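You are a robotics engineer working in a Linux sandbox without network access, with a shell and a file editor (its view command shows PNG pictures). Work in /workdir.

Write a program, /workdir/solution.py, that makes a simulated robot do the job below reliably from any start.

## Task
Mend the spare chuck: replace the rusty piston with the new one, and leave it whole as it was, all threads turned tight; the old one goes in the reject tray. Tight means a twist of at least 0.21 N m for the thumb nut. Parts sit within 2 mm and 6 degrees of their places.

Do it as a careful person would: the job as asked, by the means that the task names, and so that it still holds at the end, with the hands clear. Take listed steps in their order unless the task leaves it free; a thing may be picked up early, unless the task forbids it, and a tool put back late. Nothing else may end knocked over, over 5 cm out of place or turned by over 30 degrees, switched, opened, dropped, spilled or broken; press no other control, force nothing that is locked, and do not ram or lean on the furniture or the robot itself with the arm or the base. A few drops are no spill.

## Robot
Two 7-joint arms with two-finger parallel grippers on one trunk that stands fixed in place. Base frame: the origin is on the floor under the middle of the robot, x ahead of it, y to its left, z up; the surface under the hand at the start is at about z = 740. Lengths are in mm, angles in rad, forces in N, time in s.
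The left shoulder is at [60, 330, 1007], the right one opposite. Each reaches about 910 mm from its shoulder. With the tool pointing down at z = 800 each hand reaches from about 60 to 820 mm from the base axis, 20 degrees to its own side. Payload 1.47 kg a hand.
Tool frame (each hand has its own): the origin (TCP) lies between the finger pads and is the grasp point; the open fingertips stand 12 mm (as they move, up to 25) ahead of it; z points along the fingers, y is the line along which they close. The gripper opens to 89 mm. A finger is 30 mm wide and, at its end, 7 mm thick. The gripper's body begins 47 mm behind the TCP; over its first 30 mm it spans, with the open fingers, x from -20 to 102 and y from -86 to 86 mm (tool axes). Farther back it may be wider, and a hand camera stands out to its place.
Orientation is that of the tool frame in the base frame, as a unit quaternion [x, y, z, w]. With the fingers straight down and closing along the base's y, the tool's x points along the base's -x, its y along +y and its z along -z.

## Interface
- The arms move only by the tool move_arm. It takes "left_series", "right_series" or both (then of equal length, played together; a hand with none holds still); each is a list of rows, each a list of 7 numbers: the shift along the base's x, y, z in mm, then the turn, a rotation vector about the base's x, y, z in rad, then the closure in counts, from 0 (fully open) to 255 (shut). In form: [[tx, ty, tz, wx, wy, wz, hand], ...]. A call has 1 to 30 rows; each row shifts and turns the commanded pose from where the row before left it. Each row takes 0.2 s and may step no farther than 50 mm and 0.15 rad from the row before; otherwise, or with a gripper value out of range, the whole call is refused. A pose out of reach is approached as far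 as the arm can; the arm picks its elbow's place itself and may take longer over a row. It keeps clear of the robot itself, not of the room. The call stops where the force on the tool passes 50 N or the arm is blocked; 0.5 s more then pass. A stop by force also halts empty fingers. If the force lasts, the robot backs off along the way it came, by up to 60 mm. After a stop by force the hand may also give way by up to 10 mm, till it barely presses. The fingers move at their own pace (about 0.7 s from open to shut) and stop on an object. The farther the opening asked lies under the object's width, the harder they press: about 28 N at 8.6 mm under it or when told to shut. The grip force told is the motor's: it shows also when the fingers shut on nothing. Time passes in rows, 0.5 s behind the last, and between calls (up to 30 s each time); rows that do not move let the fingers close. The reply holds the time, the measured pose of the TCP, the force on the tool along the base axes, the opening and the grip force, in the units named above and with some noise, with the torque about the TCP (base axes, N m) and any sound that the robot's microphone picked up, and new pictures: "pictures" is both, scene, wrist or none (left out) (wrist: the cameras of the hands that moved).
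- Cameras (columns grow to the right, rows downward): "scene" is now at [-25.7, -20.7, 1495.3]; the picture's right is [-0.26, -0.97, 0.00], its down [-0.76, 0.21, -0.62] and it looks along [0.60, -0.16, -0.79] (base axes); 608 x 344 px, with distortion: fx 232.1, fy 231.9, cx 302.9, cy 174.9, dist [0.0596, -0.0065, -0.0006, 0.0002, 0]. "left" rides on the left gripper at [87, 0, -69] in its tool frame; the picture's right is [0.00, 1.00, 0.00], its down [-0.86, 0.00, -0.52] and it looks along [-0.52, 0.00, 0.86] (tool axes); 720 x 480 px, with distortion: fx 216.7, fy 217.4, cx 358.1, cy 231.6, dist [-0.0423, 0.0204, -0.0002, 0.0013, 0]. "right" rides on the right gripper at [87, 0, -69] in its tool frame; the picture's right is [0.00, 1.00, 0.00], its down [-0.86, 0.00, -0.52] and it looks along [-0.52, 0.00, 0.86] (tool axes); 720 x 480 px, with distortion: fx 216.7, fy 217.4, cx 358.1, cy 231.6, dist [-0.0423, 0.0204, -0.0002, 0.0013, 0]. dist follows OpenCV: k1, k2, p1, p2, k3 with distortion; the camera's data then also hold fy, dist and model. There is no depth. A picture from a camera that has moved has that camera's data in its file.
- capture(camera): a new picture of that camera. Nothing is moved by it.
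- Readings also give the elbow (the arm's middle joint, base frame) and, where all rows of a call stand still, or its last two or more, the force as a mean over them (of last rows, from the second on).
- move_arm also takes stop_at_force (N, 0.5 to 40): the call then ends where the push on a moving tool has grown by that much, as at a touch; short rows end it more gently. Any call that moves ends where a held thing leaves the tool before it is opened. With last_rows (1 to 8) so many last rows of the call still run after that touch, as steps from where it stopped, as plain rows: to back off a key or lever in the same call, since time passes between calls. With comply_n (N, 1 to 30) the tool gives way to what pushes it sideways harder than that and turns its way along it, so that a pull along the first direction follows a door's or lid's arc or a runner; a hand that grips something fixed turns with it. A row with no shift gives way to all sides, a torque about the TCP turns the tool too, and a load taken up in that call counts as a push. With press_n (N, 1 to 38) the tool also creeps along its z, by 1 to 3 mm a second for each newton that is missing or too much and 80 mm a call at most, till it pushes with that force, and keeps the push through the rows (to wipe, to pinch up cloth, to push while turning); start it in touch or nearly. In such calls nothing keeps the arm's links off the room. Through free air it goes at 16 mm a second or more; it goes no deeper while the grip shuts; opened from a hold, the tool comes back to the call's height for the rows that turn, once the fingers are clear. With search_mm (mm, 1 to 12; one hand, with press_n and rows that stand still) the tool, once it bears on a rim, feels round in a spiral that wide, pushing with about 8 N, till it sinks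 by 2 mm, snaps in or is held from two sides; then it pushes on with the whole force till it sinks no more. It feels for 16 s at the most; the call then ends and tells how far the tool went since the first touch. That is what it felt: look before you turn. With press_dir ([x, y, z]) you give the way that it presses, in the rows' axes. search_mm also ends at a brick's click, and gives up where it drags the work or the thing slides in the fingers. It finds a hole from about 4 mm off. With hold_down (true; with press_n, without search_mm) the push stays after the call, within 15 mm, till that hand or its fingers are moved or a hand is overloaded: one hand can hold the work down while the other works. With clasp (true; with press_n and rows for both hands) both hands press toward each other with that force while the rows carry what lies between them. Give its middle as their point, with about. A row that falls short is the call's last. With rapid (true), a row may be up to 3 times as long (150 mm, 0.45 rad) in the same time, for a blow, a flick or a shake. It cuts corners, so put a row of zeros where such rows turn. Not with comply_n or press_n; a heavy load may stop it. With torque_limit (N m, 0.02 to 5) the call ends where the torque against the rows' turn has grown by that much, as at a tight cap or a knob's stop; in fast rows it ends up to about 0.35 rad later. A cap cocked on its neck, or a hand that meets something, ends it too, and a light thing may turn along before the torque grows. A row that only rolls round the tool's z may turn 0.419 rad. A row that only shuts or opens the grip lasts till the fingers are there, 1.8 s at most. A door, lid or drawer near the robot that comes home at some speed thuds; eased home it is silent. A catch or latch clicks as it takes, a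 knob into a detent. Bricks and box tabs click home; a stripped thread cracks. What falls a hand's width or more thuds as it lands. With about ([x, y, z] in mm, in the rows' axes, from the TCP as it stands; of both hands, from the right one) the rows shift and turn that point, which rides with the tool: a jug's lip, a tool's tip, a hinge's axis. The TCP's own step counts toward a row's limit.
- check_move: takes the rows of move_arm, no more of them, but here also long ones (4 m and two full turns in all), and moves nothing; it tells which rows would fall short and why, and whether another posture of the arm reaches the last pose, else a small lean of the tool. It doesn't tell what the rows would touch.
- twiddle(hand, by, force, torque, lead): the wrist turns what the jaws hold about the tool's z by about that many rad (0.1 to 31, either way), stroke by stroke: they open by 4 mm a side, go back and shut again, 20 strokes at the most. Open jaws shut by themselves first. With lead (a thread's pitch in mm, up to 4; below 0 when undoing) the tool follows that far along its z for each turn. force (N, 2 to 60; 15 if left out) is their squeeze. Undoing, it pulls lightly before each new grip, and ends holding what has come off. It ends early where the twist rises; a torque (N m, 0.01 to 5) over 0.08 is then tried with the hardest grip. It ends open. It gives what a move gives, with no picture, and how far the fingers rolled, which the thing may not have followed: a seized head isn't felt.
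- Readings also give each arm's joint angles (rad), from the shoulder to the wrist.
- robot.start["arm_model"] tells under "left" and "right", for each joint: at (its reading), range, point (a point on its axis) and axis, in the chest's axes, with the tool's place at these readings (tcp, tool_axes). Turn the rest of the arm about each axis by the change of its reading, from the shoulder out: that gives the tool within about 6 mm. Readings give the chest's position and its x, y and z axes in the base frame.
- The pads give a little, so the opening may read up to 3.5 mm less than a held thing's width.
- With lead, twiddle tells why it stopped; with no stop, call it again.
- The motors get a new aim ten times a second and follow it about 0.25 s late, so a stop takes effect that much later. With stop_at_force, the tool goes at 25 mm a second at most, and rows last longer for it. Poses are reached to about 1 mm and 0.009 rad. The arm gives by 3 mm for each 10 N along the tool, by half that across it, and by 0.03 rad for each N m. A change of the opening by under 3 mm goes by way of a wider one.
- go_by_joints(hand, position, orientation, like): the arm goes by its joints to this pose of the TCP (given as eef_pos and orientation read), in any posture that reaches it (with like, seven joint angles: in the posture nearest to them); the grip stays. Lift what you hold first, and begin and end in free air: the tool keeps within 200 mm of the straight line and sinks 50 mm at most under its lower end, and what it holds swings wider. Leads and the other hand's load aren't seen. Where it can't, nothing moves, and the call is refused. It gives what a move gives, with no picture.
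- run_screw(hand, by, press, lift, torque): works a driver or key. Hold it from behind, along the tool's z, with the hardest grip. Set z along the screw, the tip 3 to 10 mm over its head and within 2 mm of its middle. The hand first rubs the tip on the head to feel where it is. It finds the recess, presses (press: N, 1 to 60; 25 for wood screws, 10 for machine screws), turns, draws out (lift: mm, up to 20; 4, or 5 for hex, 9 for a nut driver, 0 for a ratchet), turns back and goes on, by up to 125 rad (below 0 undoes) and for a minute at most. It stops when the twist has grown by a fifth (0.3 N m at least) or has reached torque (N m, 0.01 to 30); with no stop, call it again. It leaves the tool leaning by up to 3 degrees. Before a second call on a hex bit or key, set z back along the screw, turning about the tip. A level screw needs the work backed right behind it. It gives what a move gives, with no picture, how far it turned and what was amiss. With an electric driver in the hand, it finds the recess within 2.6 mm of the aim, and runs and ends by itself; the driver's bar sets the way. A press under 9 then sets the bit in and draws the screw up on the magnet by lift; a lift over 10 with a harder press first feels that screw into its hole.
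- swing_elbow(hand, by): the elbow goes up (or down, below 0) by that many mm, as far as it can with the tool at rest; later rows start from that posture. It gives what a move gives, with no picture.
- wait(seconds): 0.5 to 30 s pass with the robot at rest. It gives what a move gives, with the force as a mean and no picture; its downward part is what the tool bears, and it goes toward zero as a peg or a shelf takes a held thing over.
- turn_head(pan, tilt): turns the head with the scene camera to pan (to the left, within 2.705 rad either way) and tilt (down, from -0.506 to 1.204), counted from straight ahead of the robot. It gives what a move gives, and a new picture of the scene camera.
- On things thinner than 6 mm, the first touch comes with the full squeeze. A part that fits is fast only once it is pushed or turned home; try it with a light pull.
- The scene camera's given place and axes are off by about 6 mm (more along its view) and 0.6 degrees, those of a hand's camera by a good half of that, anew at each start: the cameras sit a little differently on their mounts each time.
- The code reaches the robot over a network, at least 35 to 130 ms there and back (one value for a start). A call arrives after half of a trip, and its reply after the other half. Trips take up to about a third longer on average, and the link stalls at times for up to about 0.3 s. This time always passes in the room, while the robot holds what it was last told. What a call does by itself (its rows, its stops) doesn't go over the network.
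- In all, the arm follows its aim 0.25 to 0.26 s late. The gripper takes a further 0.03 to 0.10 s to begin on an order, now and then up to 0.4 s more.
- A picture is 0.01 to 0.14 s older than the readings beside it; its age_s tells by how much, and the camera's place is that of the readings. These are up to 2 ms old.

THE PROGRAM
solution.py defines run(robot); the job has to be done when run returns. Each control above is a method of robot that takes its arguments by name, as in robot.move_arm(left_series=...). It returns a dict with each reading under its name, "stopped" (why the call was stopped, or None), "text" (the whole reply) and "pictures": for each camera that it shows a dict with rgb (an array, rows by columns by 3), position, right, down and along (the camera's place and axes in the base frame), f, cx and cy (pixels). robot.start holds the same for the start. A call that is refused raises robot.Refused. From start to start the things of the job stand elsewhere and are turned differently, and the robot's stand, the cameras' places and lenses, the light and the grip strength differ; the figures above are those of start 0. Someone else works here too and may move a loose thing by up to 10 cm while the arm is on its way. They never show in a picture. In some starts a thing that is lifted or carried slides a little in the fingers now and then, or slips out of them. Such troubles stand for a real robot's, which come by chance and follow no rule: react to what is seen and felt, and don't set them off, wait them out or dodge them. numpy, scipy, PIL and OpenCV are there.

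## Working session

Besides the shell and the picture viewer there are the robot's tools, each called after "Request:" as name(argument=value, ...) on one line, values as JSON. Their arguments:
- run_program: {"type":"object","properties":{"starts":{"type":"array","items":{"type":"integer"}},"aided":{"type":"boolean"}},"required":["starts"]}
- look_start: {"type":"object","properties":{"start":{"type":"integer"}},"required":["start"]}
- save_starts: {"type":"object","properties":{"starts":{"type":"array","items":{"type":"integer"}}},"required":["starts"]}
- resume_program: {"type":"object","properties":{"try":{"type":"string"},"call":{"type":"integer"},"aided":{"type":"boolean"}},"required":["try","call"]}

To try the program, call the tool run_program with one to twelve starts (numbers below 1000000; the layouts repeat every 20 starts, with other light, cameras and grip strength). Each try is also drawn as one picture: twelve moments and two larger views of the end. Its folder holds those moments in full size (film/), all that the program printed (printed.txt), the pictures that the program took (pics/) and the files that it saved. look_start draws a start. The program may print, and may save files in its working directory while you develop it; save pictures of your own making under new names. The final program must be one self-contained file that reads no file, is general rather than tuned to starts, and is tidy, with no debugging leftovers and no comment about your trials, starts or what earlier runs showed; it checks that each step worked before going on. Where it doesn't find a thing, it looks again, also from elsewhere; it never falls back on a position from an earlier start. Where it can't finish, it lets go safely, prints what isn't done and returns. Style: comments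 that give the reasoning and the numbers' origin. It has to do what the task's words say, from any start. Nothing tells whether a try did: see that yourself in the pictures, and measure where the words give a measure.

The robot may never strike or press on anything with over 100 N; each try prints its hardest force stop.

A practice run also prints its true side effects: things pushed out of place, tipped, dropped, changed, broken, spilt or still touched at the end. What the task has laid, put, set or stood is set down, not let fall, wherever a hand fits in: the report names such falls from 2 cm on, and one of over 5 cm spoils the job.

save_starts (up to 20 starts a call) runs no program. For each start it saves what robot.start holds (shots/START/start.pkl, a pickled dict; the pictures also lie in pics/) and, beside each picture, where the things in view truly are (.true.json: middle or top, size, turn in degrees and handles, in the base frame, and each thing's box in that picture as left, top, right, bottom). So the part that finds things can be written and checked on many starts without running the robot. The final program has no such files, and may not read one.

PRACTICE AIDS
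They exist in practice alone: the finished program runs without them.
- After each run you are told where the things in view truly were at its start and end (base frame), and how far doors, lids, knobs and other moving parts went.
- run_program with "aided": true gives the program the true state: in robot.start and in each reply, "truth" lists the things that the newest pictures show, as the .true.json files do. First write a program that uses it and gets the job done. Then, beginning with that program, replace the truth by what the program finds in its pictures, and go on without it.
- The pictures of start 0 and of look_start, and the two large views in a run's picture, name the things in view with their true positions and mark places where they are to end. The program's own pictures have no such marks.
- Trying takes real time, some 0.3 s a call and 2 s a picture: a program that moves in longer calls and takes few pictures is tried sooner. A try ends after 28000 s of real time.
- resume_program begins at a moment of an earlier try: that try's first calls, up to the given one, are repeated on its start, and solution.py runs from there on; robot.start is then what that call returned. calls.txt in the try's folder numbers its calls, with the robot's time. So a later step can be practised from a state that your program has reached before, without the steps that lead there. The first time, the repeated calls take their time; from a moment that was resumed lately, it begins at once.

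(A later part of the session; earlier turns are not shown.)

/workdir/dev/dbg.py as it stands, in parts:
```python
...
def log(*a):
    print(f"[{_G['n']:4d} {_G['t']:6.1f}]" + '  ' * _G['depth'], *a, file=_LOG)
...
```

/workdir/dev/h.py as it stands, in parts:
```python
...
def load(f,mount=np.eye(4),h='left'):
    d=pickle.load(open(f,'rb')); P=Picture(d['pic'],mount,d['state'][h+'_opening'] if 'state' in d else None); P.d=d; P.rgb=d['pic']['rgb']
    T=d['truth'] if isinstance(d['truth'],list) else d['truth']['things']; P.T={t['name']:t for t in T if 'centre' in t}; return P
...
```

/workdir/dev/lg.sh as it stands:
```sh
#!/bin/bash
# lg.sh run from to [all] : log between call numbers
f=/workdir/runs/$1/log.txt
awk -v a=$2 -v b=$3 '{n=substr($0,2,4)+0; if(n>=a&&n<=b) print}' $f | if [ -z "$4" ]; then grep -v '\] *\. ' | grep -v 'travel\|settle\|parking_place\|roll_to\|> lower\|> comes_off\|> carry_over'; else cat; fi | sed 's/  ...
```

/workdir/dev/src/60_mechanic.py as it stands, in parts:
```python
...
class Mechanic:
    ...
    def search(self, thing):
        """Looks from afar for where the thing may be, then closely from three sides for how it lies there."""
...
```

```bash
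cd /workdir && W=250 dev/lg.sh 014_start11 160 262 | grep -v sightings | cut -c1-250 | head -60; sed -n 165,169p runs/014_start8/calls.txt | cut -c1-300
```

```text
[ 160 309.8] FIT48 PISTON 1 [pic30] 1 score 0.71 (585.6,-165.7,744.0 tilt 0.0 yaw -79.8) moved [-0.02 0.72 -0. ] | rusty pis err [ 0.6 -0.7 0.3] tilt 0
[ 160 309.8] > put_on new piston
[ 160 309.8] > pick_up new piston [(610.5,49.1,760.0 tilt 0.0 yaw 90.0)..36]
[ 160 309.8] < choose_grip [left,right] new piston [(610.5,49.1,760.0 tilt 0.0 yaw 90.0)..36] = [left,(524.1,314.9,740.0 tilt 0.0 yaw -60.0),(-0.0,0.0,48.4 tilt 180.0 yaw 180.0)] 
[ 162 314.8] FIT49 PISTON 1 [pic31] 1 score 0.68 (524.7,316.3,740.0 tilt 0.0 yaw -60.0) moved [-0.88 1.29 0. ] | new pisto err [ 0.7 -0.7 -0.7] tilt 0
[ 169 323.6] SETBACK the fingers did not close on the new piston
[ 169 323.6] > recover 
[ 171 326.6] > search new piston
[ 183 349.9] FIT50 PISTON 1 [pic35,pic36,pic37] 17 score 0.63 (546.0,221.5,739.6 tilt 0.4 yaw 0.0) moved [ 0.95 -1. -0.37] | new pisto err [-0.1 -0.3 -1.1] tilt 0
[ 183 349.9] FIT51 PISTON 1 [pic35,pic36,pic37] 1 score 0.62 (545.9,221.7,740.0 tilt 0.0 yaw 0.0) moved [-0.03 0.23 -0. ] | new pisto err [-0.1 -0.3 -0.8] tilt 0
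[ 183 349.9] < recognise new piston [pic35,pic36,pic37] (545.0,225.0,740.0 tilt 0.0 yaw 0.0) = True cpu 2.0
[ 183 349.9] > put_on new piston
[ 183 349.9] > pick_up new piston [(610.5,49.1,760.0 tilt 0.0 yaw 90.0)..36]
[ 183 349.9] < choose_grip [left,right] new piston [(610.5,49.1,760.0 tilt 0.0 yaw 90.0)..36] = [left,(545.9,221.7,740.0 tilt 0.0 yaw -70.0),(-0.0,0.0,48.4 tilt 180.0 yaw 180.0)] 
[ 185 354.5] FIT52 PISTON 1 [pic38] 1 score 0.68 (545.9,221.8,740.0 tilt 0.0 yaw -70.0) moved [-0.09 -0.03 0. ] | new pisto err [-0.1 -0.2 -0.8] tilt 0
[ 191 362.7] FIT53 PISTON 1 [pic39] 1 score 0.73 (546.1,221.8,740.0 tilt 0.0 yaw -70.0) moved [0.12 0.24 0. ] | new pisto err [ 0.1 -0.2 -0.7] tilt 0
[ 191 362.7] > line_up [(610.5,49.1,760.0 tilt 0.0 yaw 90.0)..36]
[ 192 367.1] < carry_over = (610.5,49.1,760.0 tilt 0.0 yaw -80.0) 
[ 193 368.1] IN HAND new piston ['54:0.30', '55:0.29', '56:0.34', '57:0.36', '58:0.25'] (-0.2,-0.0,-48.6 tilt 0.2 yaw 0.1) -> (-0.2,-0.0,-48.6 tilt 0.2 yaw 0.1) | new pisto err [-0.2 -0.6 -0.7] tilt 0
[ 193 368.1] SETBACK the new piston has shifted in the fingers
[ 193 368.1] > recover 
[ 193 368.1] > park 
[ 194 371.6] < carry_over = (490.0,190.0,740.0 tilt 0.0 yaw -70.0) 
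[ 194 371.6] > set_down (490.0,190.0,740.0 tilt 0.0 yaw -70.0)
[ 195 372.6] IN HAND new piston ['59:0.63', '60:0.47', '61:0.34', '62:0.35', '63:0.18'] (-0.2,-0.0,-48.6 tilt 0.2 yaw 0.1) -> (-0.2,0.1,-47.8 tilt 0.2 yaw 0.1) | new pisto err [0.3 0. 0.5] tilt 0
[ 196 376.8] < lower = 0.947 
[ 196 376.8] > let_go new piston (490.0,190.0,740.0 tilt 0.0 yaw -70.0)
[ 200 381.5] FIT64 PISTON 1 [pic42] 1 score 0.69 (491.0,189.9,740.0 tilt 0.0 yaw -70.0) moved [0.41 0.87 0. ] | new pisto err [ 1. -0.1 -0.7] tilt 0
[ 200 381.5] > put_on new piston
[ 200 381.5] > pick_up new piston [(610.5,49.1,760.0 tilt 0.0 yaw 90.0)..36]
[ 200 381.5] < choose_grip [left,right] new piston [(610.5,49.1,760.0 tilt 0.0 yaw 90.0)..36] = [left,(491.0,189.9,740.0 tilt 0.0 yaw -70.0),(-0.0,0.0,48.4 tilt 180.0 yaw 180.0)] 
[ 202 384.0] FIT65 PISTON 1 [pic43] 1 score 0.70 (491.0,189.9,740.0 tilt 0.0 yaw -70.0) moved [0.03 0.07 0. ] | new pisto err [ 1. -0.1 -0.7] tilt 0
[ 211 394.5] FIT66 PISTON 1 [pic44] 1 score 0.69 (491.5,190.3,740.0 tilt 0.0 yaw -70.0) moved [-0.26 0.57 0. ] | new pisto err [ 0.5 -0.7 -0.8] tilt 0
[ 211 394.5] > line_up [(610.5,49.1,760.0 tilt 0.0 yaw 90.0)..36]
[ 212 398.4] < carry_over = (610.5,49.1,760.0 tilt 0.0 yaw -80.0) 
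[ 213 399.4] IN HAND new piston ['67:0.35', '68:0.33', '69:0.35', '70:0.35', '71:0.25'] (-0.1,0.1,-48.0 tilt 0.0 yaw 0.1) -> (-0.1,0.1,-48.0 tilt 0.0 yaw 0.1) | new pisto err [ 0.3 -0.7 -0.5] tilt 0
[ 213 399.4] SETBACK the new piston has shifted in the fingers
[ 213 399.4] > recover 
[ 213 399.4] > park 
[ 214 403.1] < carry_over = (490.0,190.0,740.0 tilt 0.0 yaw -70.0) 
[ 214 403.1] > set_down (490.0,190.0,740.0 tilt 0.0 yaw -70.0)
[ 215 404.1] IN HAND new piston ['72:0.70', '73:0.61', '74:0.16', '75:0.36', '76:0.35'] (-0.1,0.1,-48.0 tilt 0.0 yaw 0.1) -> (-0.1,0.3,-47.7 tilt 0.0 yaw 0.1) | new pisto err [ 0. -0.5 -0.3] tilt 0
[ 216 408.4] < lower = 0.265 
[ 216 408.4] > let_go new piston (490.0,190.0,740.0 tilt 0.0 yaw -70.0)
[ 220 413.1] FIT77 PISTON 1 [pic47] 1 score 0.70 (490.7,190.4,740.0 tilt 0.0 yaw -70.0) moved [-0.15 0.79 0. ] | new pisto err [ 0.7 -0.6 -0.7] tilt 0
[ 220 413.1] > put_on new piston
[ 220 413.1] > pick_up new piston [(610.5,49.1,760.0 tilt 0.0 yaw 90.0)..36]
[ 220 413.1] < choose_grip [left,right] new piston [(610.5,49.1,760.0 tilt 0.0 yaw 90.0)..36] = [left,(490.7,190.4,740.0 tilt 0.0 yaw -70.0),(-0.0,0.0,48.4 tilt 180.0 yaw 180.0)] 
[ 222 415.6] FIT78 PISTON 1 [pic48] 1 score 0.69 (490.7,190.2,740.0 tilt 0.0 yaw -70.0) moved [ 0.18 -0.06 0. ] | new pisto err [ 0.7 -0.8 -0.7] tilt 0
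[ 230 425.8] FIT79 PISTON 1 [pic49] 1 score 0.68 (491.0,190.5,740.0 tilt 0.0 yaw -70.0) moved [-0.12 0.38 -0. ] | new pisto err [ 1. -0.5 -0.7] tilt 0
[ 230 425.8] > line_up [(610.5,49.1,760.0 tilt 0.0 yaw 90.0)..36]
[ 231 429.6] < carry_over = (610.5,49.1,760.0 tilt 0.0 yaw -80.0) 
[ 232 430.6] IN HAND new piston ['80:0.32', '81:0.28', '82:0.38', '83:0.37', '84:0.24'] (-0.1,0.4,-48.4 tilt 0.1 yaw 0.3) -> (-0.1,0.4,-48.4 tilt 0.1 yaw 0.3) | new pisto err [ 0.2 -0.9 -0.7] tilt 0
[ 232 430.6] SETBACK the new piston has shifted in the fingers
[ 232 430.6] > recover 
[ 232 430.6] > park 
[ 233 434.2] < carry_over = (490.0,190.0,740.0 tilt 0.0 yaw -70.0) 
[ 233 434.2] > set_down (490.0,190.0,740.0 tilt 0.0 yaw -70.0)
[ 234 435.2] IN HAND new piston ['85:0.69', '86:0.60', '87:0.12', '88:0.30', '89:0.31'] (-0.1,0.4,-48.4 tilt 0.1 yaw 0.3) -> (-0.1,0.6,-48.2 tilt 0.1 yaw 0.3) | new pisto err [ 0.8 -0.7 0.6] tilt 0
[ 235 439.4] < lower = 0.323 
165 313.3 s move_arm
166 315.2 s move_arm
167 318.8 s move_arm
168 323.8 s move_arm
169 324.9 s move_arm
```

```bash
cd /workdir && cat dev/x_tight.py | head -30; cat dev/build.sh; cat > dev/x_reach.py <<'E'
def run(robot):
    np.set_printoptions(precision=2,suppress=True,linewidth=200)
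    s=robot.start
    print(s['left_joint angles'], s['left_elbow'], s['right_eef_pos'], s['right_elbow'])
    import pickle
    m=pickle.load(open('/workdir/shots/8/start.pkl','rb'))['arm_model']['left']; print(m['range'])
    rows=[[-25.8/18,-251.9/18,12.2/18,0,0,-0.35/18,250]]*18
    print(robot.check_move(left_series=rows)['text'][:900])
    for k in range(6):
        r=robot.move_arm(left_series=rows[:3]); print(r['left_eef_pos'], r['left_joint angles'], r['left_elbow'], r['stopped'])
    print(r['text'][:1500])
E
cp dev/x_reach.py /tmp/x.py; (echo "import numpy as np"; cat dev/x_reach.py) | sed "/import pickle/d;/start.pkl/d" > solution.py; python3 -c "
import pickle; print(pickle.load(open('/workdir/shots/8/start.pkl','rb'))['arm_model']['left'])"
```

```text
def run(robot):
    arm = Arm.__new__(Arm); arm.robot, arm.side, arm.reply = robot, 'left', robot.start
    arm.asked_opening = 24
    def yaw():
        T = arm.reply['truth']; T = T if isinstance(T, list) else T['things']
        t = min((t for t in T if t['name'] == 'thumb nut'), key=lambda t: norm(t['centre'] - arm.tool[:3, 3]))
        return t['yaw']
    def st(a):
        arm.play(divided(np.array([0, 0, 0, 0, 0, a]), 1, 0.03), pictures='wrist')
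        return f"{arm.reading('moment')[2]*100:.0f}@{yaw():.0f}"
    arm.set_fingers(40); print(st(0)); arm.play(divided(np.array([0, 0, 0, 0, 0, 2.88]), 1, 0.4)); print(st(0))
    arm.set_fingers(18); print('grip', st(0))
    print('on', *[st(-0.08) for _ in range(20)])
    arm.set_fingers(40); print('open', st(0))
    arm.set_fingers(18); print('grip', st(0))
    print('off', *[st(0.02) for _ in range(22)])
#!/bin/bash
# build.sh [extra dev files appended]
cd /workdir
cat dev/src/*.py > dev/final.py
cat dev/final.py "$@" > solution.py
python3 -m py_compile solution.py && wc -l dev/final.py
{'at': [1.43745, -0.77999, -0.79238, 2.1389, -0.52657, 1.60361, -2.34747], 'range': [[-3.05433, 3.05433], [-2.02458, 2.05949], [-3.05433, 3.05433], [-0.05236, 3.15905], [-3.05433, 3.05433], [-1.65806, 3.10669], [-3.05433, 3.05433]], 'point': [[60.0, 330.0, 0.0], [60.0, 330.0, 0.0], [32.6, 534.2, 208.3], [73.1, 513.2, 234.2], [339.3, 298.1, 312.8], [339.3, 298.1, 312.8], [392.8, 244.0, 215.9]], 'axis': [[0.0, 0.0, -1.0], [0.9911, 0.1329, 0.0], [0.0935, -0.697, -0.7109], [0.6287, 0.595, -0.5007], [-0.7011, 0.7123, -0.0338], [0.7127, 0.7015, 0.0018], [-0.002, -0.0006, 1.0]], 'slides': [False, False, False, False, False, False, False], 'tcp': [393.1, 244.1, 66.1], 'tool_axes': [[-1.0, -0.0008, -0.002], [-0.0008, 1.0, 0.0006], [0.002, 0.0006, -1.0]]}
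```

Request:
resume_program(try="014_start8", call=166, aided=true)

```text
start 8: the program ran to its end; ended at 323 s after 7 calls; force stops 0; side effects: none; picture: runs/015_start8/film.png
truly, at the start (base frame, mm): new piston middle [675.0, 320.0, 764.0], turned 22.0 degrees; chuck cover middle [610.0, 150.0, 791.0], turned -90.0 degrees; thumb nut middle [610.0, 210.0, 799.0], turned -90.0 degrees; thumb nut middle [610.0, 90.0, 799.0], turned -90.0 degrees; rusty piston middle [610.0, 150.0, 784.0], turned -90.0 degrees; reject tray top [585.0, -100.0, 744.0], turned -90.0 degrees; reject tray middle [585.0, -100.0, 752.0], turned -90.0 degrees
truly, at the end (base frame, mm): new piston middle [675.0, 320.0, 764.0], turned 22.0 degrees; disc spring pack middle [509.0, 49.0, 751.0], turned -109.0 degrees; chuck cover middle [419.0, 129.0, 751.0], turned -90.0 degrees; thumb nut middle [509.0, 191.0, 749.0], turned -18.0 degrees; thumb nut middle [500.0, 120.0, 749.0], turned -21.0 degrees; rusty piston middle [572.0, 45.0, 760.0], turned 129.0 degrees; reject tray top [585.0, -100.0, 744.0], turned -90.0 degrees; reject tray middle [585.0, -100.0, 752.0], turned -90.0 degrees; leaflet middle [926.0, 134.0, 873.0], turned -87.0 degrees
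[2.662, -0.808, -2.129, 1.698, -0.763, 1.086, 2.707] [284.2, 396.8, 1189.8] [300.0, -479.9, 1006.8] [-116.6, -383.9, 1240.2]
left hand would fall short: row 15, 16, 17, 18 (row 15: joint 1 at its end (1 is at the shoulder); short by 10.0 mm and 0.017 rad; another posture of the arm reaches the last pose)
[607.0, 114.0, 832.0] [2.754, -0.836, -2.135, 1.644, -0.782, 1.121, 2.717] [297.0, 378.2, 1181.6] None
[603.5, 75.7, 831.8] [2.861, -0.873, -2.147, 1.573, -0.801, 1.162, 2.726] [305.2, 352.2, 1174.4] None
[597.3, 31.4, 838.5] [2.943, -0.908, -2.133, 1.506, -0.806, 1.183, 2.714] [313.3, 336.8, 1164.8] stopped in row 3 (left hand): the held thing left the tool; the commanded pose is now the measured one
[592.6, -10.1, 840.5] [3.056, -0.955, -2.142, 1.403, -0.819, 1.227, 2.704] [316.8, 308.1, 1149.8] None
[589.3, -50.6, 841.9] [3.061, -1.365, -1.62, 1.236, -1.358, 1.593, 2.803] [351.6, 300.3, 1064.2] None
[589.7, -50.2, 842.1] [3.061, -1.361, -1.621, 1.236, -1.356, 1.592, 2.803] [351.3, 302.0, 1063.5] None
time: 322.9
left_eef_pos: [589.7, -50.2, 842.1]
left_orientation: [0.677, 0.736, 0.0, 0.0]
left_wrist_force: [0.4, 0.2, -0.2]
left_moment: [-0.04, -0.04, 0.03]
left_opening: 1.8
left_grip_force: 0.1
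left_joint angles: [3.061, -1.361, -1.621, 1.236, -1.356, 1.592, 2.803]
left_elbow: [351.3, 302.0, 1063.5]
left hand out of reach, approached as far as the arm can: row 1 (row 1: joint 1 at its end (1 is at the shoulder); short by 16.0 mm and 0.017 rad)
right_eef_pos: [299.9, -480.0, 1006.8]
right_orientation: [0.586, 0.811, 0.0, 0.0]
right_wrist_force: [-0.7, 0.5, 0.4]
right_moment: [0.02, 0.04, 0.02]
right_opening: 88.8
right_grip_force: 0.0
right_joint angles: [0.15, -0.813, -0.525, 2.498, -0.379, 1.398, -2.053]
right_elbow: [-116.6, -383.9, 1240.2]
left joints allow a turn about the tool's z of: [5.76, -0.175]
chest position: [0.0, 0.1, 1007.1]
chest axes: [[1.0, 0.0, 0.0], [0.0, 1.0, 0.0], [0.0, 0.0, 1.0]]
head pan, tilt: [-0.019, 0.876]
```

```bash
cd /workdir && python3 - <<'E'
import pickle
for s in range(20):
    d=pickle.load(open(f'shots/{s}/start.pkl','rb')); print(s,[round(x,1) for x in d['left_joint angles']],[round(x,1) for x in d['right_joint angles']])
E
cat > solution.py <<'E'
import numpy as np
def run(robot):
    def p(n,r): print(n, r['time'], r['left_eef_pos'], r['left_joint angles'], r['left_elbow'], r['stopped']); return r
    r=p('start',dict(robot.start,stopped=None))
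    r=p('up',robot.move_arm(left_series=[[0,0,32,0,0,0,0]]*4))
    r=p('swing',robot.swing_elbow(hand='left',by=300)); print(r['text'][-300:])
    r=p('joints',robot.go_by_joints(hand='left',position=r['left_eef_pos'],orientation=r['left_orientation'],like=[0.55,0.3,0,1.7,0,1.1,2.1])); print(r['text'][:200], r['text'][-400:])
    for d in [(100,100,-130),(-25,-250,0),(-100,350,0),(-80,0,130),(0,-260,0),(200,200,-130),(-25,-250,0),(-285,530,150),(310,-330,-150),(-25,-250,0)]:
        r=p(str(d),robot.move_arm(left_series=[[*(np.array(d)/15),0,0,0,0]]*15))
E
```

```text
0 [0.6, -0.1, -0.1, 2.1, -0.0, 1.2, -2.6] [1.4, -0.5, -0.9, 2.2, -0.4, 1.3, -2.4]
1 [1.2, -0.5, -0.9, 2.0, -0.3, 1.4, -2.7] [1.1, -0.5, -0.4, 2.1, -0.2, 1.5, -2.4]
2 [-1.6, 0.6, 1.8, 2.0, -0.6, 1.4, -2.7] [0.8, -0.2, -0.1, 1.9, -0.0, 1.5, -2.5]
3 [1.3, -0.7, -0.9, 2.2, -0.5, 1.4, -2.6] [1.0, -0.2, -0.5, 1.9, -0.1, 1.4, -2.6]
4 [1.3, -0.6, -0.9, 2.2, -0.5, 1.3, -2.5] [1.5, -0.4, -0.9, 2.0, -0.3, 1.4, -2.4]
5 [0.7, -0.3, -0.3, 2.2, -0.1, 1.2, -2.7] [1.0, -0.5, -0.4, 2.1, -0.2, 1.5, -2.4]
6 [0.7, -0.4, -0.3, 2.1, -0.1, 1.4, -2.7] [1.5, -0.3, -0.9, 2.0, -0.2, 1.4, -2.5]
7 [0.7, -0.3, -0.3, 2.2, -0.1, 1.3, -2.7] [1.4, -0.5, -0.9, 2.2, -0.4, 1.3, -2.4]
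8 [1.4, -0.8, -0.8, 2.1, -0.5, 1.6, -2.3] [0.8, -0.2, -0.1, 2.0, -0.0, 1.4, -2.5]
9 [1.3, -0.8, -0.7, 2.2, -0.5, 1.6, -2.4] [0.6, -0.1, 0.1, 2.0, 0.0, 1.3, -2.4]
10 [0.7, -0.3, -0.3, 2.2, -0.1, 1.2, -2.7] [1.5, -0.4, -0.9, 2.0, -0.3, 1.4, -2.4]
11 [1.0, -0.3, -0.5, 2.0, -0.2, 1.4, -2.6] [0.8, -0.3, -0.2, 2.0, -0.1, 1.4, -2.5]
12 [1.1, -0.5, -0.4, 2.0, -0.2, 1.5, -2.4] [1.5, -0.3, -0.9, 2.0, -0.2, 1.4, -2.5]
13 [1.1, -0.4, -0.7, 2.0, -0.3, 1.5, -2.7] [-1.1, 0.5, 1.6, 1.8, -0.6, 1.4, -2.6]
14 [0.7, -0.2, -0.2, 2.1, -0.0, 1.2, -2.7] [-1.6, -0.5, 1.3, 1.9, 0.5, 1.4, 2.8]
15 [1.1, -0.5, -0.4, 2.1, -0.2, 1.5, -2.4] [1.0, -0.5, -0.4, 2.1, -0.2, 1.5, -2.4]
16 [1.1, -0.5, -0.4, 2.1, -0.2, 1.5, -2.4] [1.5, -0.4, -0.9, 2.0, -0.3, 1.4, -2.4]
17 [0.7, -0.2, -0.2, 2.1, -0.0, 1.2, -2.6] [1.4, -0.6, -0.8, 2.2, -0.4, 1.4, -2.4]
18 [0.9, -0.4, -0.3, 2.1, -0.1, 1.5, -2.5] [1.0, -0.4, -0.3, 2.0, -0.1, 1.5, -2.4]
19 [0.7, -0.3, -0.3, 2.2, -0.1, 1.2, -2.7] [1.4, -0.5, -0.9, 2.2, -0.4, 1.3, -2.4]
```

Request:
resume_program(try="014_start8", call=155, aided=true)

```text
start 8: the program ran to its end; ended at 345 s after 13 calls; force stops 0; side effects: none; picture: runs/016_start8/film.png
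truly, at the start (base frame, mm): new piston middle [675.0, 320.0, 764.0], turned 22.0 degrees; chuck cover middle [610.0, 150.0, 791.0], turned -90.0 degrees; thumb nut middle [610.0, 210.0, 799.0], turned -90.0 degrees; thumb nut middle [610.0, 90.0, 799.0], turned -90.0 degrees; rusty piston middle [610.0, 150.0, 784.0], turned -90.0 degrees; reject tray top [585.0, -100.0, 744.0], turned -90.0 degrees; reject tray middle [585.0, -100.0, 752.0], turned -90.0 degrees
truly, at the end (base frame, mm): disc spring pack middle [509.0, 49.0, 751.0], turned -109.0 degrees; chuck cover middle [419.0, 129.0, 751.0], turned -90.0 degrees; thumb nut middle [509.0, 191.0, 749.0], turned -18.0 degrees; thumb nut middle [500.0, 120.0, 749.0], turned -21.0 degrees; rusty piston middle [611.0, 150.0, 784.0], turned -90.0 degrees; reject tray top [585.0, -100.0, 744.0], turned -90.0 degrees; reject tray middle [585.0, -100.0, 752.0], turned -90.0 degrees; leaflet middle [926.0, 134.0, 873.0], turned -87.0 degrees; spring clamp middle [960.0, -321.0, 752.0], turned 70.0 degrees
1.059, 2.632] [265.8, 372.1, 1216.3] None
up 302.2 [509.9, 50.7, 980.4] [2.602, -0.56, -1.777, 1.74, -0.569, 1.316, 2.522] [230.6, 370.7, 1249.1] None
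swing 303.5 [510.2, 50.7, 979.9] [2.789, -0.351, -2.093, 1.752, -0.321, 1.23, 2.353] [193.7, 328.6, 1277.3] None
01, 0.02, -0.02]
right_opening: 88.8
right_grip_force: 0.1
right_joint angles: [0.15, -0.813, -0.525, 2.498, -0.379, 1.398, -2.051]
right_elbow: [-116.8, -383.0, 1240.1]
chest position: [0.0, 0.1, 1007.1]
chest axes: [[1.0, 0.0, 0.0], [0.0, 1.0, 0.0], [0.0, 0.0, 1.0]]
head pan, tilt: [-0.019, 0.876]
joints 306.9 [510.5, 50.5, 979.4] [0.49, 0.197, 0.072, 1.763, -0.014, 1.187, 2.135] [154.9, 277.1, 1286.4] None
time: 306.9
left_eef_pos: [510.5, 50.5, 979.4]
left_orientation: [0.708, 0.706, -0.001, -0.002]
left_wrist_force: [0.3, 0.8, 0.3]
left_moment: [0.02, 0.02, -0.02]
left_opening: 88.9
left_grip_force: 0 6.8]
right_orientation: [0.586, 0.81, 0.0, 0.0]
right_wrist_force: [-0.2, 0.6, 0.2]
right_moment: [0.01, -0.01, 0.0]
right_opening: 88.8
right_grip_force: 0.1
right_joint angles: [0.15, -0.813, -0.525, 2.498, -0.379, 1.398, -2.053]
right_elbow: [-116.8, -383.0, 1240.1]
chest position: [0.0, 0.1, 1007.1]
chest axes: [[1.0, 0.0, 0.0], [0.0, 1.0, 0.0], [0.0, 0.0, 1.0]]
head pan, tilt: [-0.019, 0.876]
(100, 100, -130) 310.5 [610.6, 151.8, 849.2] [0.325, 0.487, -0.014, 1.731, 0.007, 0.925, 1.878] [233.3, 269.7, 1239.6] None
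(-25, -250, 0) 314.2 [584.8, -100.0, 848.8] [0.67, 0.867, 0.03, 1.1, -0.026, 1.178, 2.267] [260.3, 168.2, 1154.7] None
(-100, 350, 0) 317.9 [485.3, 250.9, 849.4] [0.278, 0.056, -0.094, 2.346, 0.007, 0.744, 1.749] [128.0, 314.5, 1294.8] None
(-80, 0, 130) 321.6 [404.8, 250.3, 980.0] [0.281, -0.4, -0.047, 2.395, -0.021, 1.148, 1.815] [-3.1, 354.4, 1297.8] None
(0, -260, 0) 325.2 [405.2, -10.0, 980.2] [0.475, 0.047, 0.309, 1.95, -0.016, 1.152, 2.358] [112.5, 288.0, 1300.0] None
(200, 200, -130) 328.9 [604.8, 189.7, 848.9] [0.178, 0.44, 0.082, 1.808, -0.045, 0.899, 1.85] [227.9, 292.7, 1248.8] None
(-25, -250, 0) 332.5 [579.6, -60.9, 849.3] [0.562, 0.742, 0.122, 1.319, -0.094, 1.089, 2.265] [259.9, 199.9, 1186.0] None
(-285, 530, 150) 336.9 [295.2, 468.6, 999.5] [-0.03, -0.784, -0.38, 2.546, -0.276, 1.351, 1.323] [-114.4, 343.7, 1249.9] None
(310, -330, -150) 341.3 [604.8, 139.8, 849.3] [0.34, 0.482, -0.005, 1.742, 0.002, 0.922, 1.904] [230.3, 268.5, 1240.6] None
(-25, -250, 0) 344.9 [579.7, -110.8, 849.3] [0.682, 0.883, 0.035, 1.072, -0.031, 1.192, 2.286] [258.3, 161.1, 1153.5] None
```

```bash
cd /workdir && W=230 dev/lg.sh 014_start1 120 127 all | cut -c1-260; W=230 dev/lg.sh 014_start1 127 200 | grep -v sightings | head -30; ls runs/014_start1/p*.pkl | wc -l
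```

```text
[ 120 237.9] . l 1 [-0.29 -0.68 0.49 0. 0. -0. ] -> [559.9, 50.6, 804.3] F [-0.1, 0.0, 0.0] M [-0.01, 0.02, 0.0] op 67.9 0.0 J7 1.433 
[ 121 239.2] . l 1 [0. 0. 0. 0. 0. 0.] -> [559.9, 50.7, 804.3] F [0.12, -0.08, 0.0] M [0.09, -0.03, 0.01] op 53.7 28.1 J7 1.433 
[ 122 240.4] . l 2 [0. 0. 0. 0. 0. 0.] {'pictures': 'wrist'} -> [559.9, 50.6, 804.3] F [-0.25, 0.27, 0.75] M [0.17, 0.12, 0.05] op 53.7 28.5 J7 1.433 
[ 122 240.4] FIT26 COVER 1 [pic20] 1 score 0.61 (560.5,50.4,780.0 tilt 0.0 yaw -89.9) moved [ 0.3 0.08 -0. ] | chuck cov err [0.5 0.4 0.3] tilt 0
[ 123 243.1] . l 8 [ 0. 0. 30. 0. 0. 0.] {'stop_at_force': 20} -> [560.5, 50.8, 835.5] F [0.6, -0.8, -2.5] M [0.01, 0.03, -0.01] op 46.8 19.0 J7 1.452 
[ 123 243.1] > park 
[ 123 243.1] < parking_place cover = (360.0,80.0,740.0 tilt 0.0 yaw -90.0) 
[ 123 243.1] > carry_over [(360.0,80.0,740.0 tilt 0.0 yaw -90.0),(360.0,80.0,740.0 tilt 0.0 yaw 90.0)] 55 1.100
[ 123 243.1] > travel (359.4,80.2,819.3 tilt 179.7 yaw 89.7)
[ 124 247.5] . l 16 [-201.07 29.38 -16.2 -0. -0. -0. ] -> [359.5, 80.8, 819.5] F [0.5, -0.7, 0.5] M [0.03, 0.01, -0.03] op 42.0 0.0 J7 1.442 stopped in row 16 (left hand): the held thing left the tool; the commanded pose is now th
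[ 125 248.9] . l 4 [0. 0. 0. 0. 0. 0.] -> [359.5, 80.7, 819.5] F [-0.11, 0.08, 0.11] M [-0.01, 0.0, -0.02] op 42.0 0.1 J7 1.442 
[ 125 248.9] SETBACK the cover slipped out of the fingers
[ 125 248.9] > recover 
[ 126 250.2] . l 3 [ 0. 0. 32.5 0. 0. 0. ] -> [358.9, 81.1, 851.5] F [0.4, 0.6, -0.5] M [0.0, 0.02, -0.01] op 42.0 0.0 J7 1.47 
[ 127 251.4] . l 1 [0. 0. 0. 0. 0. 0.] -> [359.1, 80.8, 851.5] F [0.05, -0.12, 0.2] M [0.02, -0.02, 0.0] op 89.0 0.1 J7 1.47 
[ 127 251.4] > search cover
[ 127 251.4] > travel (289.9,210.5,980.0 tilt 180.0 yaw -167.8)
[ 127 251.4] > search cover
[ 139 274.5] FIT27 COVER 1 [pic24,pic25,pic26] 1 score 0.70 (372.2,81.1,740.1 tilt 0.3 yaw 90.0) moved [-1.42 0.35 0.14] | chuck cov err [0.1 0.1 0.4] tilt 0
[ 139 274.5] FIT28 COVER 1 [pic24,pic25,pic26] 1 score 0.70 (372.1,81.1,740.0 tilt 0.0 yaw 90.0) moved [0.01 0.02 0. ] | chuck cov err [0.1 0.1 0.3] tilt 0
[ 139 274.5] < recognise cover [pic24,pic25,pic26] (370.0,80.0,740.0 tilt 0.0 yaw 90.0) = True 
[ 139 274.5] > take_off cover
[ 139 274.5] > pick_up cover [(290.0,60.0,740.0 tilt 0.0 yaw 90.0),(290.0,60.0,740.0 tilt 0.0 yaw -90.0)]
[ 139 274.5] < choose_grip [left,right] cover [(290.0,60.0,740.0 tilt 0.0 yaw 90.0),(290.0,60.0,740.0 tilt 0.0 yaw -90.0)] = [left,(372.1,81.1,740.0 tilt 0.0 yaw -90.0),(-0.0,0.0,24.2 tilt 180.0 yaw 180.0)] 
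[ 141 277.9] FIT29 COVER 1 [pic27] 1 score 0.69 (371.8,81.8,740.0 tilt 0.0 yaw -90.1) moved [-0.67 -0.29 0. ] | chuck cov err [-0.2 0.8 0.3] tilt 0
[ 152 290.3] FIT30 COVER 1 [pic28] 1 score 0.55 (371.8,80.6,740.0 tilt 0.0 yaw -90.1) moved [ 1.2 -0.03 0. ] | chuck cov err [-0.2 0.6 0.3] tilt 0
[ 152 290.3] > park 
[ 153 293.5] < carry_over = (290.0,60.0,740.0 tilt 0.0 yaw -90.1) 
[ 153 293.5] > set_down (290.0,60.0,740.0 tilt 0.0 yaw -90.1)
[ 154 294.4] IN HAND cover ['31:0.63', '32:0.61', '33:0.19', '34:0.22', '35:0.25'] (1.4,0.0,-25.0 tilt 0.4 yaw 0.0) -> (1.4,0.1,-24.8 tilt 0.4 yaw 0.0) | chuck cov err [ 0.7 0.3 -0. ] tilt 0
[ 155 298.3] < lower = 0.265 
[ 155 298.3] > let_go cover (290.0,60.0,740.0 tilt 0.0 yaw -90.1)
[ 159 303.0] FIT36 COVER 1 [pic30] 1 score 0.70 (290.1,60.0,740.0 tilt 0.0 yaw -89.6) moved [-0.03 0.1 0. ] | chuck cov err [0.1 1. 0.3] tilt 0
[ 159 303.0] > take_off spring pack
[ 159 303.0] > pick_up spring pack [(460.0,-30.0,740.0 tilt 0.0 yaw 90.0)..36]
[ 159 303.0] < choose_grip [left,right] spring pack [(460.0,-30.0,740.0 tilt 0.0 yaw 90.0)..36] = [left,(560.3,50.3,772.0 tilt 0.0 yaw -80.0),(-0.0,0.0,35.7 tilt 180.0 yaw 180.0)] 
[ 161 306.8] FIT37 SPRING 1 [pic31] 1 score 0.19 (560.3,52.3,772.0 tilt 0.0 yaw -80.0) moved [-2.02 0.29 -0. ] | disc spri err [10.3 1.3 -7. ] tilt 37
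[ 161 306.8] SETBACK the spring pack is not where it was expected
[ 161 306.8] > recover 
[ 163 308.4] > search spring pack
[ 175 331.4] FIT38 SPRING 1 [pic35,pic36,pic37] 9 score 0.13 (549.9,65.3,822.3 tilt 91.2 yaw 90.9) moved [-2.62 12.78 15.82] | rusty pis err [ 0.2 3.3 31.1] tilt 37
[ 175 331.4] < recognise spring pack [pic35,pic36,pic37] (550.0,52.5,740.0 tilt 0.0 yaw 0.0) = False 
[ 181 341.7] FIT39 SPRING 1 [pic38,pic39,pic40] 9 score 0.15 (549.0,50.6,807.0 tilt 5.0 yaw 0.1) moved [-3.52 0.55 0.47] | rusty pis err [-0.1 -0.8 26.9] tilt 37
[ 181 341.7] < recognise spring pack [pic38,pic39,pic40] (560.3,50.3,740.0 tilt 0.0 yaw 0.0) = False 
[ 187 354.5] FIT40 SPRING 1 [pic41,pic42,pic43] 9 score 0.27 (921.5,554.5,757.0 tilt 90.9 yaw -0.0) moved [11.5 -0.46 17. ] | water pum err [-18.5 45.5 8.8] tilt 1
[ 187 354.5] < recognise spring pack [pic41,pic42,pic43] (910.0,535.0,740.0 tilt 0.0 yaw 0.0) = False 
[ 193 366.3] FIT41 SPRING 1 [pic44,pic45,pic46] 9 score 0.29 (898.0,474.9,758.4 tilt 90.8 yaw -130.9) moved [-9.47 -7.59 18.38] | water pum err [-24.4 -25.3 10.2] tilt 1
370
```

```bash
cd /workdir && python3 - <<'E'
import glob,re
for f in sorted(glob.glob('runs/01[24]*/log.txt')):
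    prev=None; ctx=''
    for l in open(f):
        if re.search(r'\] +> ',l) and 'settle' not in l: ctx=l.split('>')[1].split('(')[0][:22].strip()
        m=re.search(r'\. [lr] (\d+) (\[.*?\]) .*-> (\[.*?\]).* op (\S+) (\S+) J7',l)
        if m:
            op,g=float(m[4]),float(m[5])
            if prev and prev[1]>20 and (abs(op-prev[0])>1.5 or g<15) and op<prev[0]+5 and 'screw' not in ctx and 'tighten' not in ctx: print(f[5:16],l[:13],ctx,m[1],re.sub(' +',' ',m[2]),m[3],prev,op,g,l.split('J7')[1][7:30])
            prev=(op,g)
        if 'IN HAND' in l:
            z=re.findall(r',(-?[\d.]+) tilt',l)
            if len(z)>1 and abs(float(z[0])-float(z[1]))>1.5: print(f[5:16],re.sub(' +',' ',l)[:220].strip())
E
ls runs/014_start1 | grep -v '^p[0-9]'
```

```text
012_start1/ [ 58 121.1] IN HAND thumb nut ['11:0.04', '12:0.69', '13:0.70', '14:0.05', '15:0.05'] (0.2,0.4,-29.6 tilt 0.2 yaw -0.0) -> (0.2,0.6,-33.0 tilt 0.2 yaw -0.0) | thumb nut err [-0.2 0.4 -0.1] tilt 0
012_start1/ [ 109 213.9] IN HAND thumb nut ['19:0.04', '20:0.77', '21:0.75', '22:0.02', '23:0.10'] (0.2,0.5,-29.0 tilt 0.3 yaw 0.1) -> (0.2,0.5,-32.1 tilt 0.3 yaw 0.1) | thumb nut err [ 0.6 -0.9 -1.1] tilt 1
012_start1/ [ 110  216.4] lower 20 [ 0. 0. -59.31 0. 0. 0. ] [460.4, 109.2, 787.3] (29.4, 28.3) 18.0 0.1 stopped in row 10 (left
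012_start1/ [ 209  376.0] travel 11 [ 0. 0. 43. 0. 0. 0.] [696.1, 162.7, 832.3] (13.9, 27.7) 1.4 0.1 

012_start1/ [ 304 530.0] IN HAND cover ['86:0.68', '87:0.69', '88:0.35', '89:0.24', '90:0.24'] (0.7,0.2,-24.2 tilt 0.1 yaw -0.0) -> (0.7,0.5,-26.3 tilt 0.1 yaw -0.0) | chuck cov err [0.7 0.6 0.4] tilt 0
012_start3/ [ 57 122.8] IN HAND thumb nut ['11:0.10', '12:0.52', '13:0.56', '14:0.03', '15:0.09'] (0.5,-0.4,-28.8 tilt 0.3 yaw -0.0) -> (0.5,-0.1,-31.4 tilt 0.3 yaw -0.0) | thumb nut err [ 0.3 -1.5 0.4] tilt 2
012_start4/ [ 62 125.0] IN HAND thumb nut ['11:0.12', '12:0.73', '13:0.70', '14:0.04', '15:0.16'] (-0.7,0.4,-28.3 tilt 0.4 yaw 0.4) -> (-0.7,0.8,-31.0 tilt 0.4 yaw 0.4) | thumb nut err [ 0.9 -0.6 -0.3] tilt 0
012_start4/ [ 109 214.8] IN HAND thumb nut ['19:0.04', '20:0.74', '21:0.76', '22:0.09', '23:0.03'] (0.4,0.5,-28.5 tilt 0.3 yaw 0.1) -> (0.4,0.9,-32.1 tilt 0.3 yaw 0.1) | thumb nut err [ 1. -1.7 -1.3] tilt 1
012_start5/ [ 107 211.8] IN HAND thumb nut ['19:0.59', '20:0.70', '21:0.02', '22:0.03', '23:0.15'] (0.2,0.3,-29.1 tilt 0.1 yaw 0.3) -> (0.3,0.3,-31.0 tilt 0.1 yaw 0.3) | thumb nut err [-0.1 0.2 0.2] tilt 0
012_start5/ [ 150  278.1] lower 21 [ 0. 0. -61.49 0. 0. 0. ] [501.1, -70.5, 785.6] (32.9, 27.9) 36.6 0.1 stopped in row 12 (righ
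012_start5/ [ 232 430.1] IN HAND new piston ['68:0.45', '69:0.23', '70:0.57', '71:0.58', '72:0.42'] (0.8,-0.5,-48.6 tilt 0.2 yaw 0.0) -> (0.8,-0.8,-55.1 tilt 0.2 yaw 0.0) | new pisto err [ 1.4 -0.4 -8.2] tilt 0
012_start5/ [ 276  497.3] travel 18 [ 0. 0. 70. 0. 0. 0.] [411.3, -1.1, 804.1] (54.2, 27.5) 41.7 0.0 stopped in row 12 (left
012_start5/ [ 352  614.0] travel 16 [ 0. 0. 60.5 0. 0. 0. ] [489.6, -48.3, 814.0] (29.5, 28.5) 18.2 0.0 stopped in row 14 (left
012_start5/ [ 403  660.0] travel 12 [ 0. 0. 46.14 0. 0. 0. ] [445.5, -56.3, 792.9] (30.0, 28.1) 17.8 0.2 stopped in row 9 (left 
014_start1/ [ 123  243.1] travel 8 [ 0. 0. 30. 0. 0. 0.] [560.5, 50.8, 835.5] (53.7, 28.5) 46.8 19.0  

014_start10 [  75  132.8] travel 10 [-111.55 39.21 -7.39 -0. 0.01 -0.18] [540.9, 48.5, 840.8] (28.9, 27.7) 17.9 0.2 stopped in row 5 (left 
014_start10 [ 102  175.0] travel 10 [-112.3 38.2 -7.18 -0. -0.02 -0.18] [536.0, 50.1, 840.1] (28.8, 27.8) 15.7 0.1 stopped in row 5 (left 
014_start10 [ 130  218.4] travel 10 [-111.54 40.16 -2.9 0. -0.01 -0.18] [543.5, 47.4, 844.3] (28.8, 27.7) 18.1 0.1 stopped in row 5 (left 
014_start13 [ 61 129.7] IN HAND thumb nut ['11:0.77', '12:0.76', '13:0.00', '14:0.02', '15:0.21'] (0.0,-0.7,-29.0 tilt 0.2 yaw 0.2) -> (0.0,-0.7,-30.7 tilt 0.2 yaw 0.2) | thumb nut err [-0.5 0.1 -0.7] tilt 0
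014_start14 [ 130 271.9] IN HAND thumb nut ['22:0.70', '23:0.74', '24:0.64', '25:0.04', '26:0.14'] (-0.5,0.2,-29.1 tilt 0.1 yaw 0.3) -> (-0.5,0.1,-31.2 tilt 0.1 yaw 0.3) | thumb nut err [-0.6 0.1 -0.5] tilt 0
calls.txt
film
film.png
fits.pkl
log.txt
pics
printed.txt
solution.py
```

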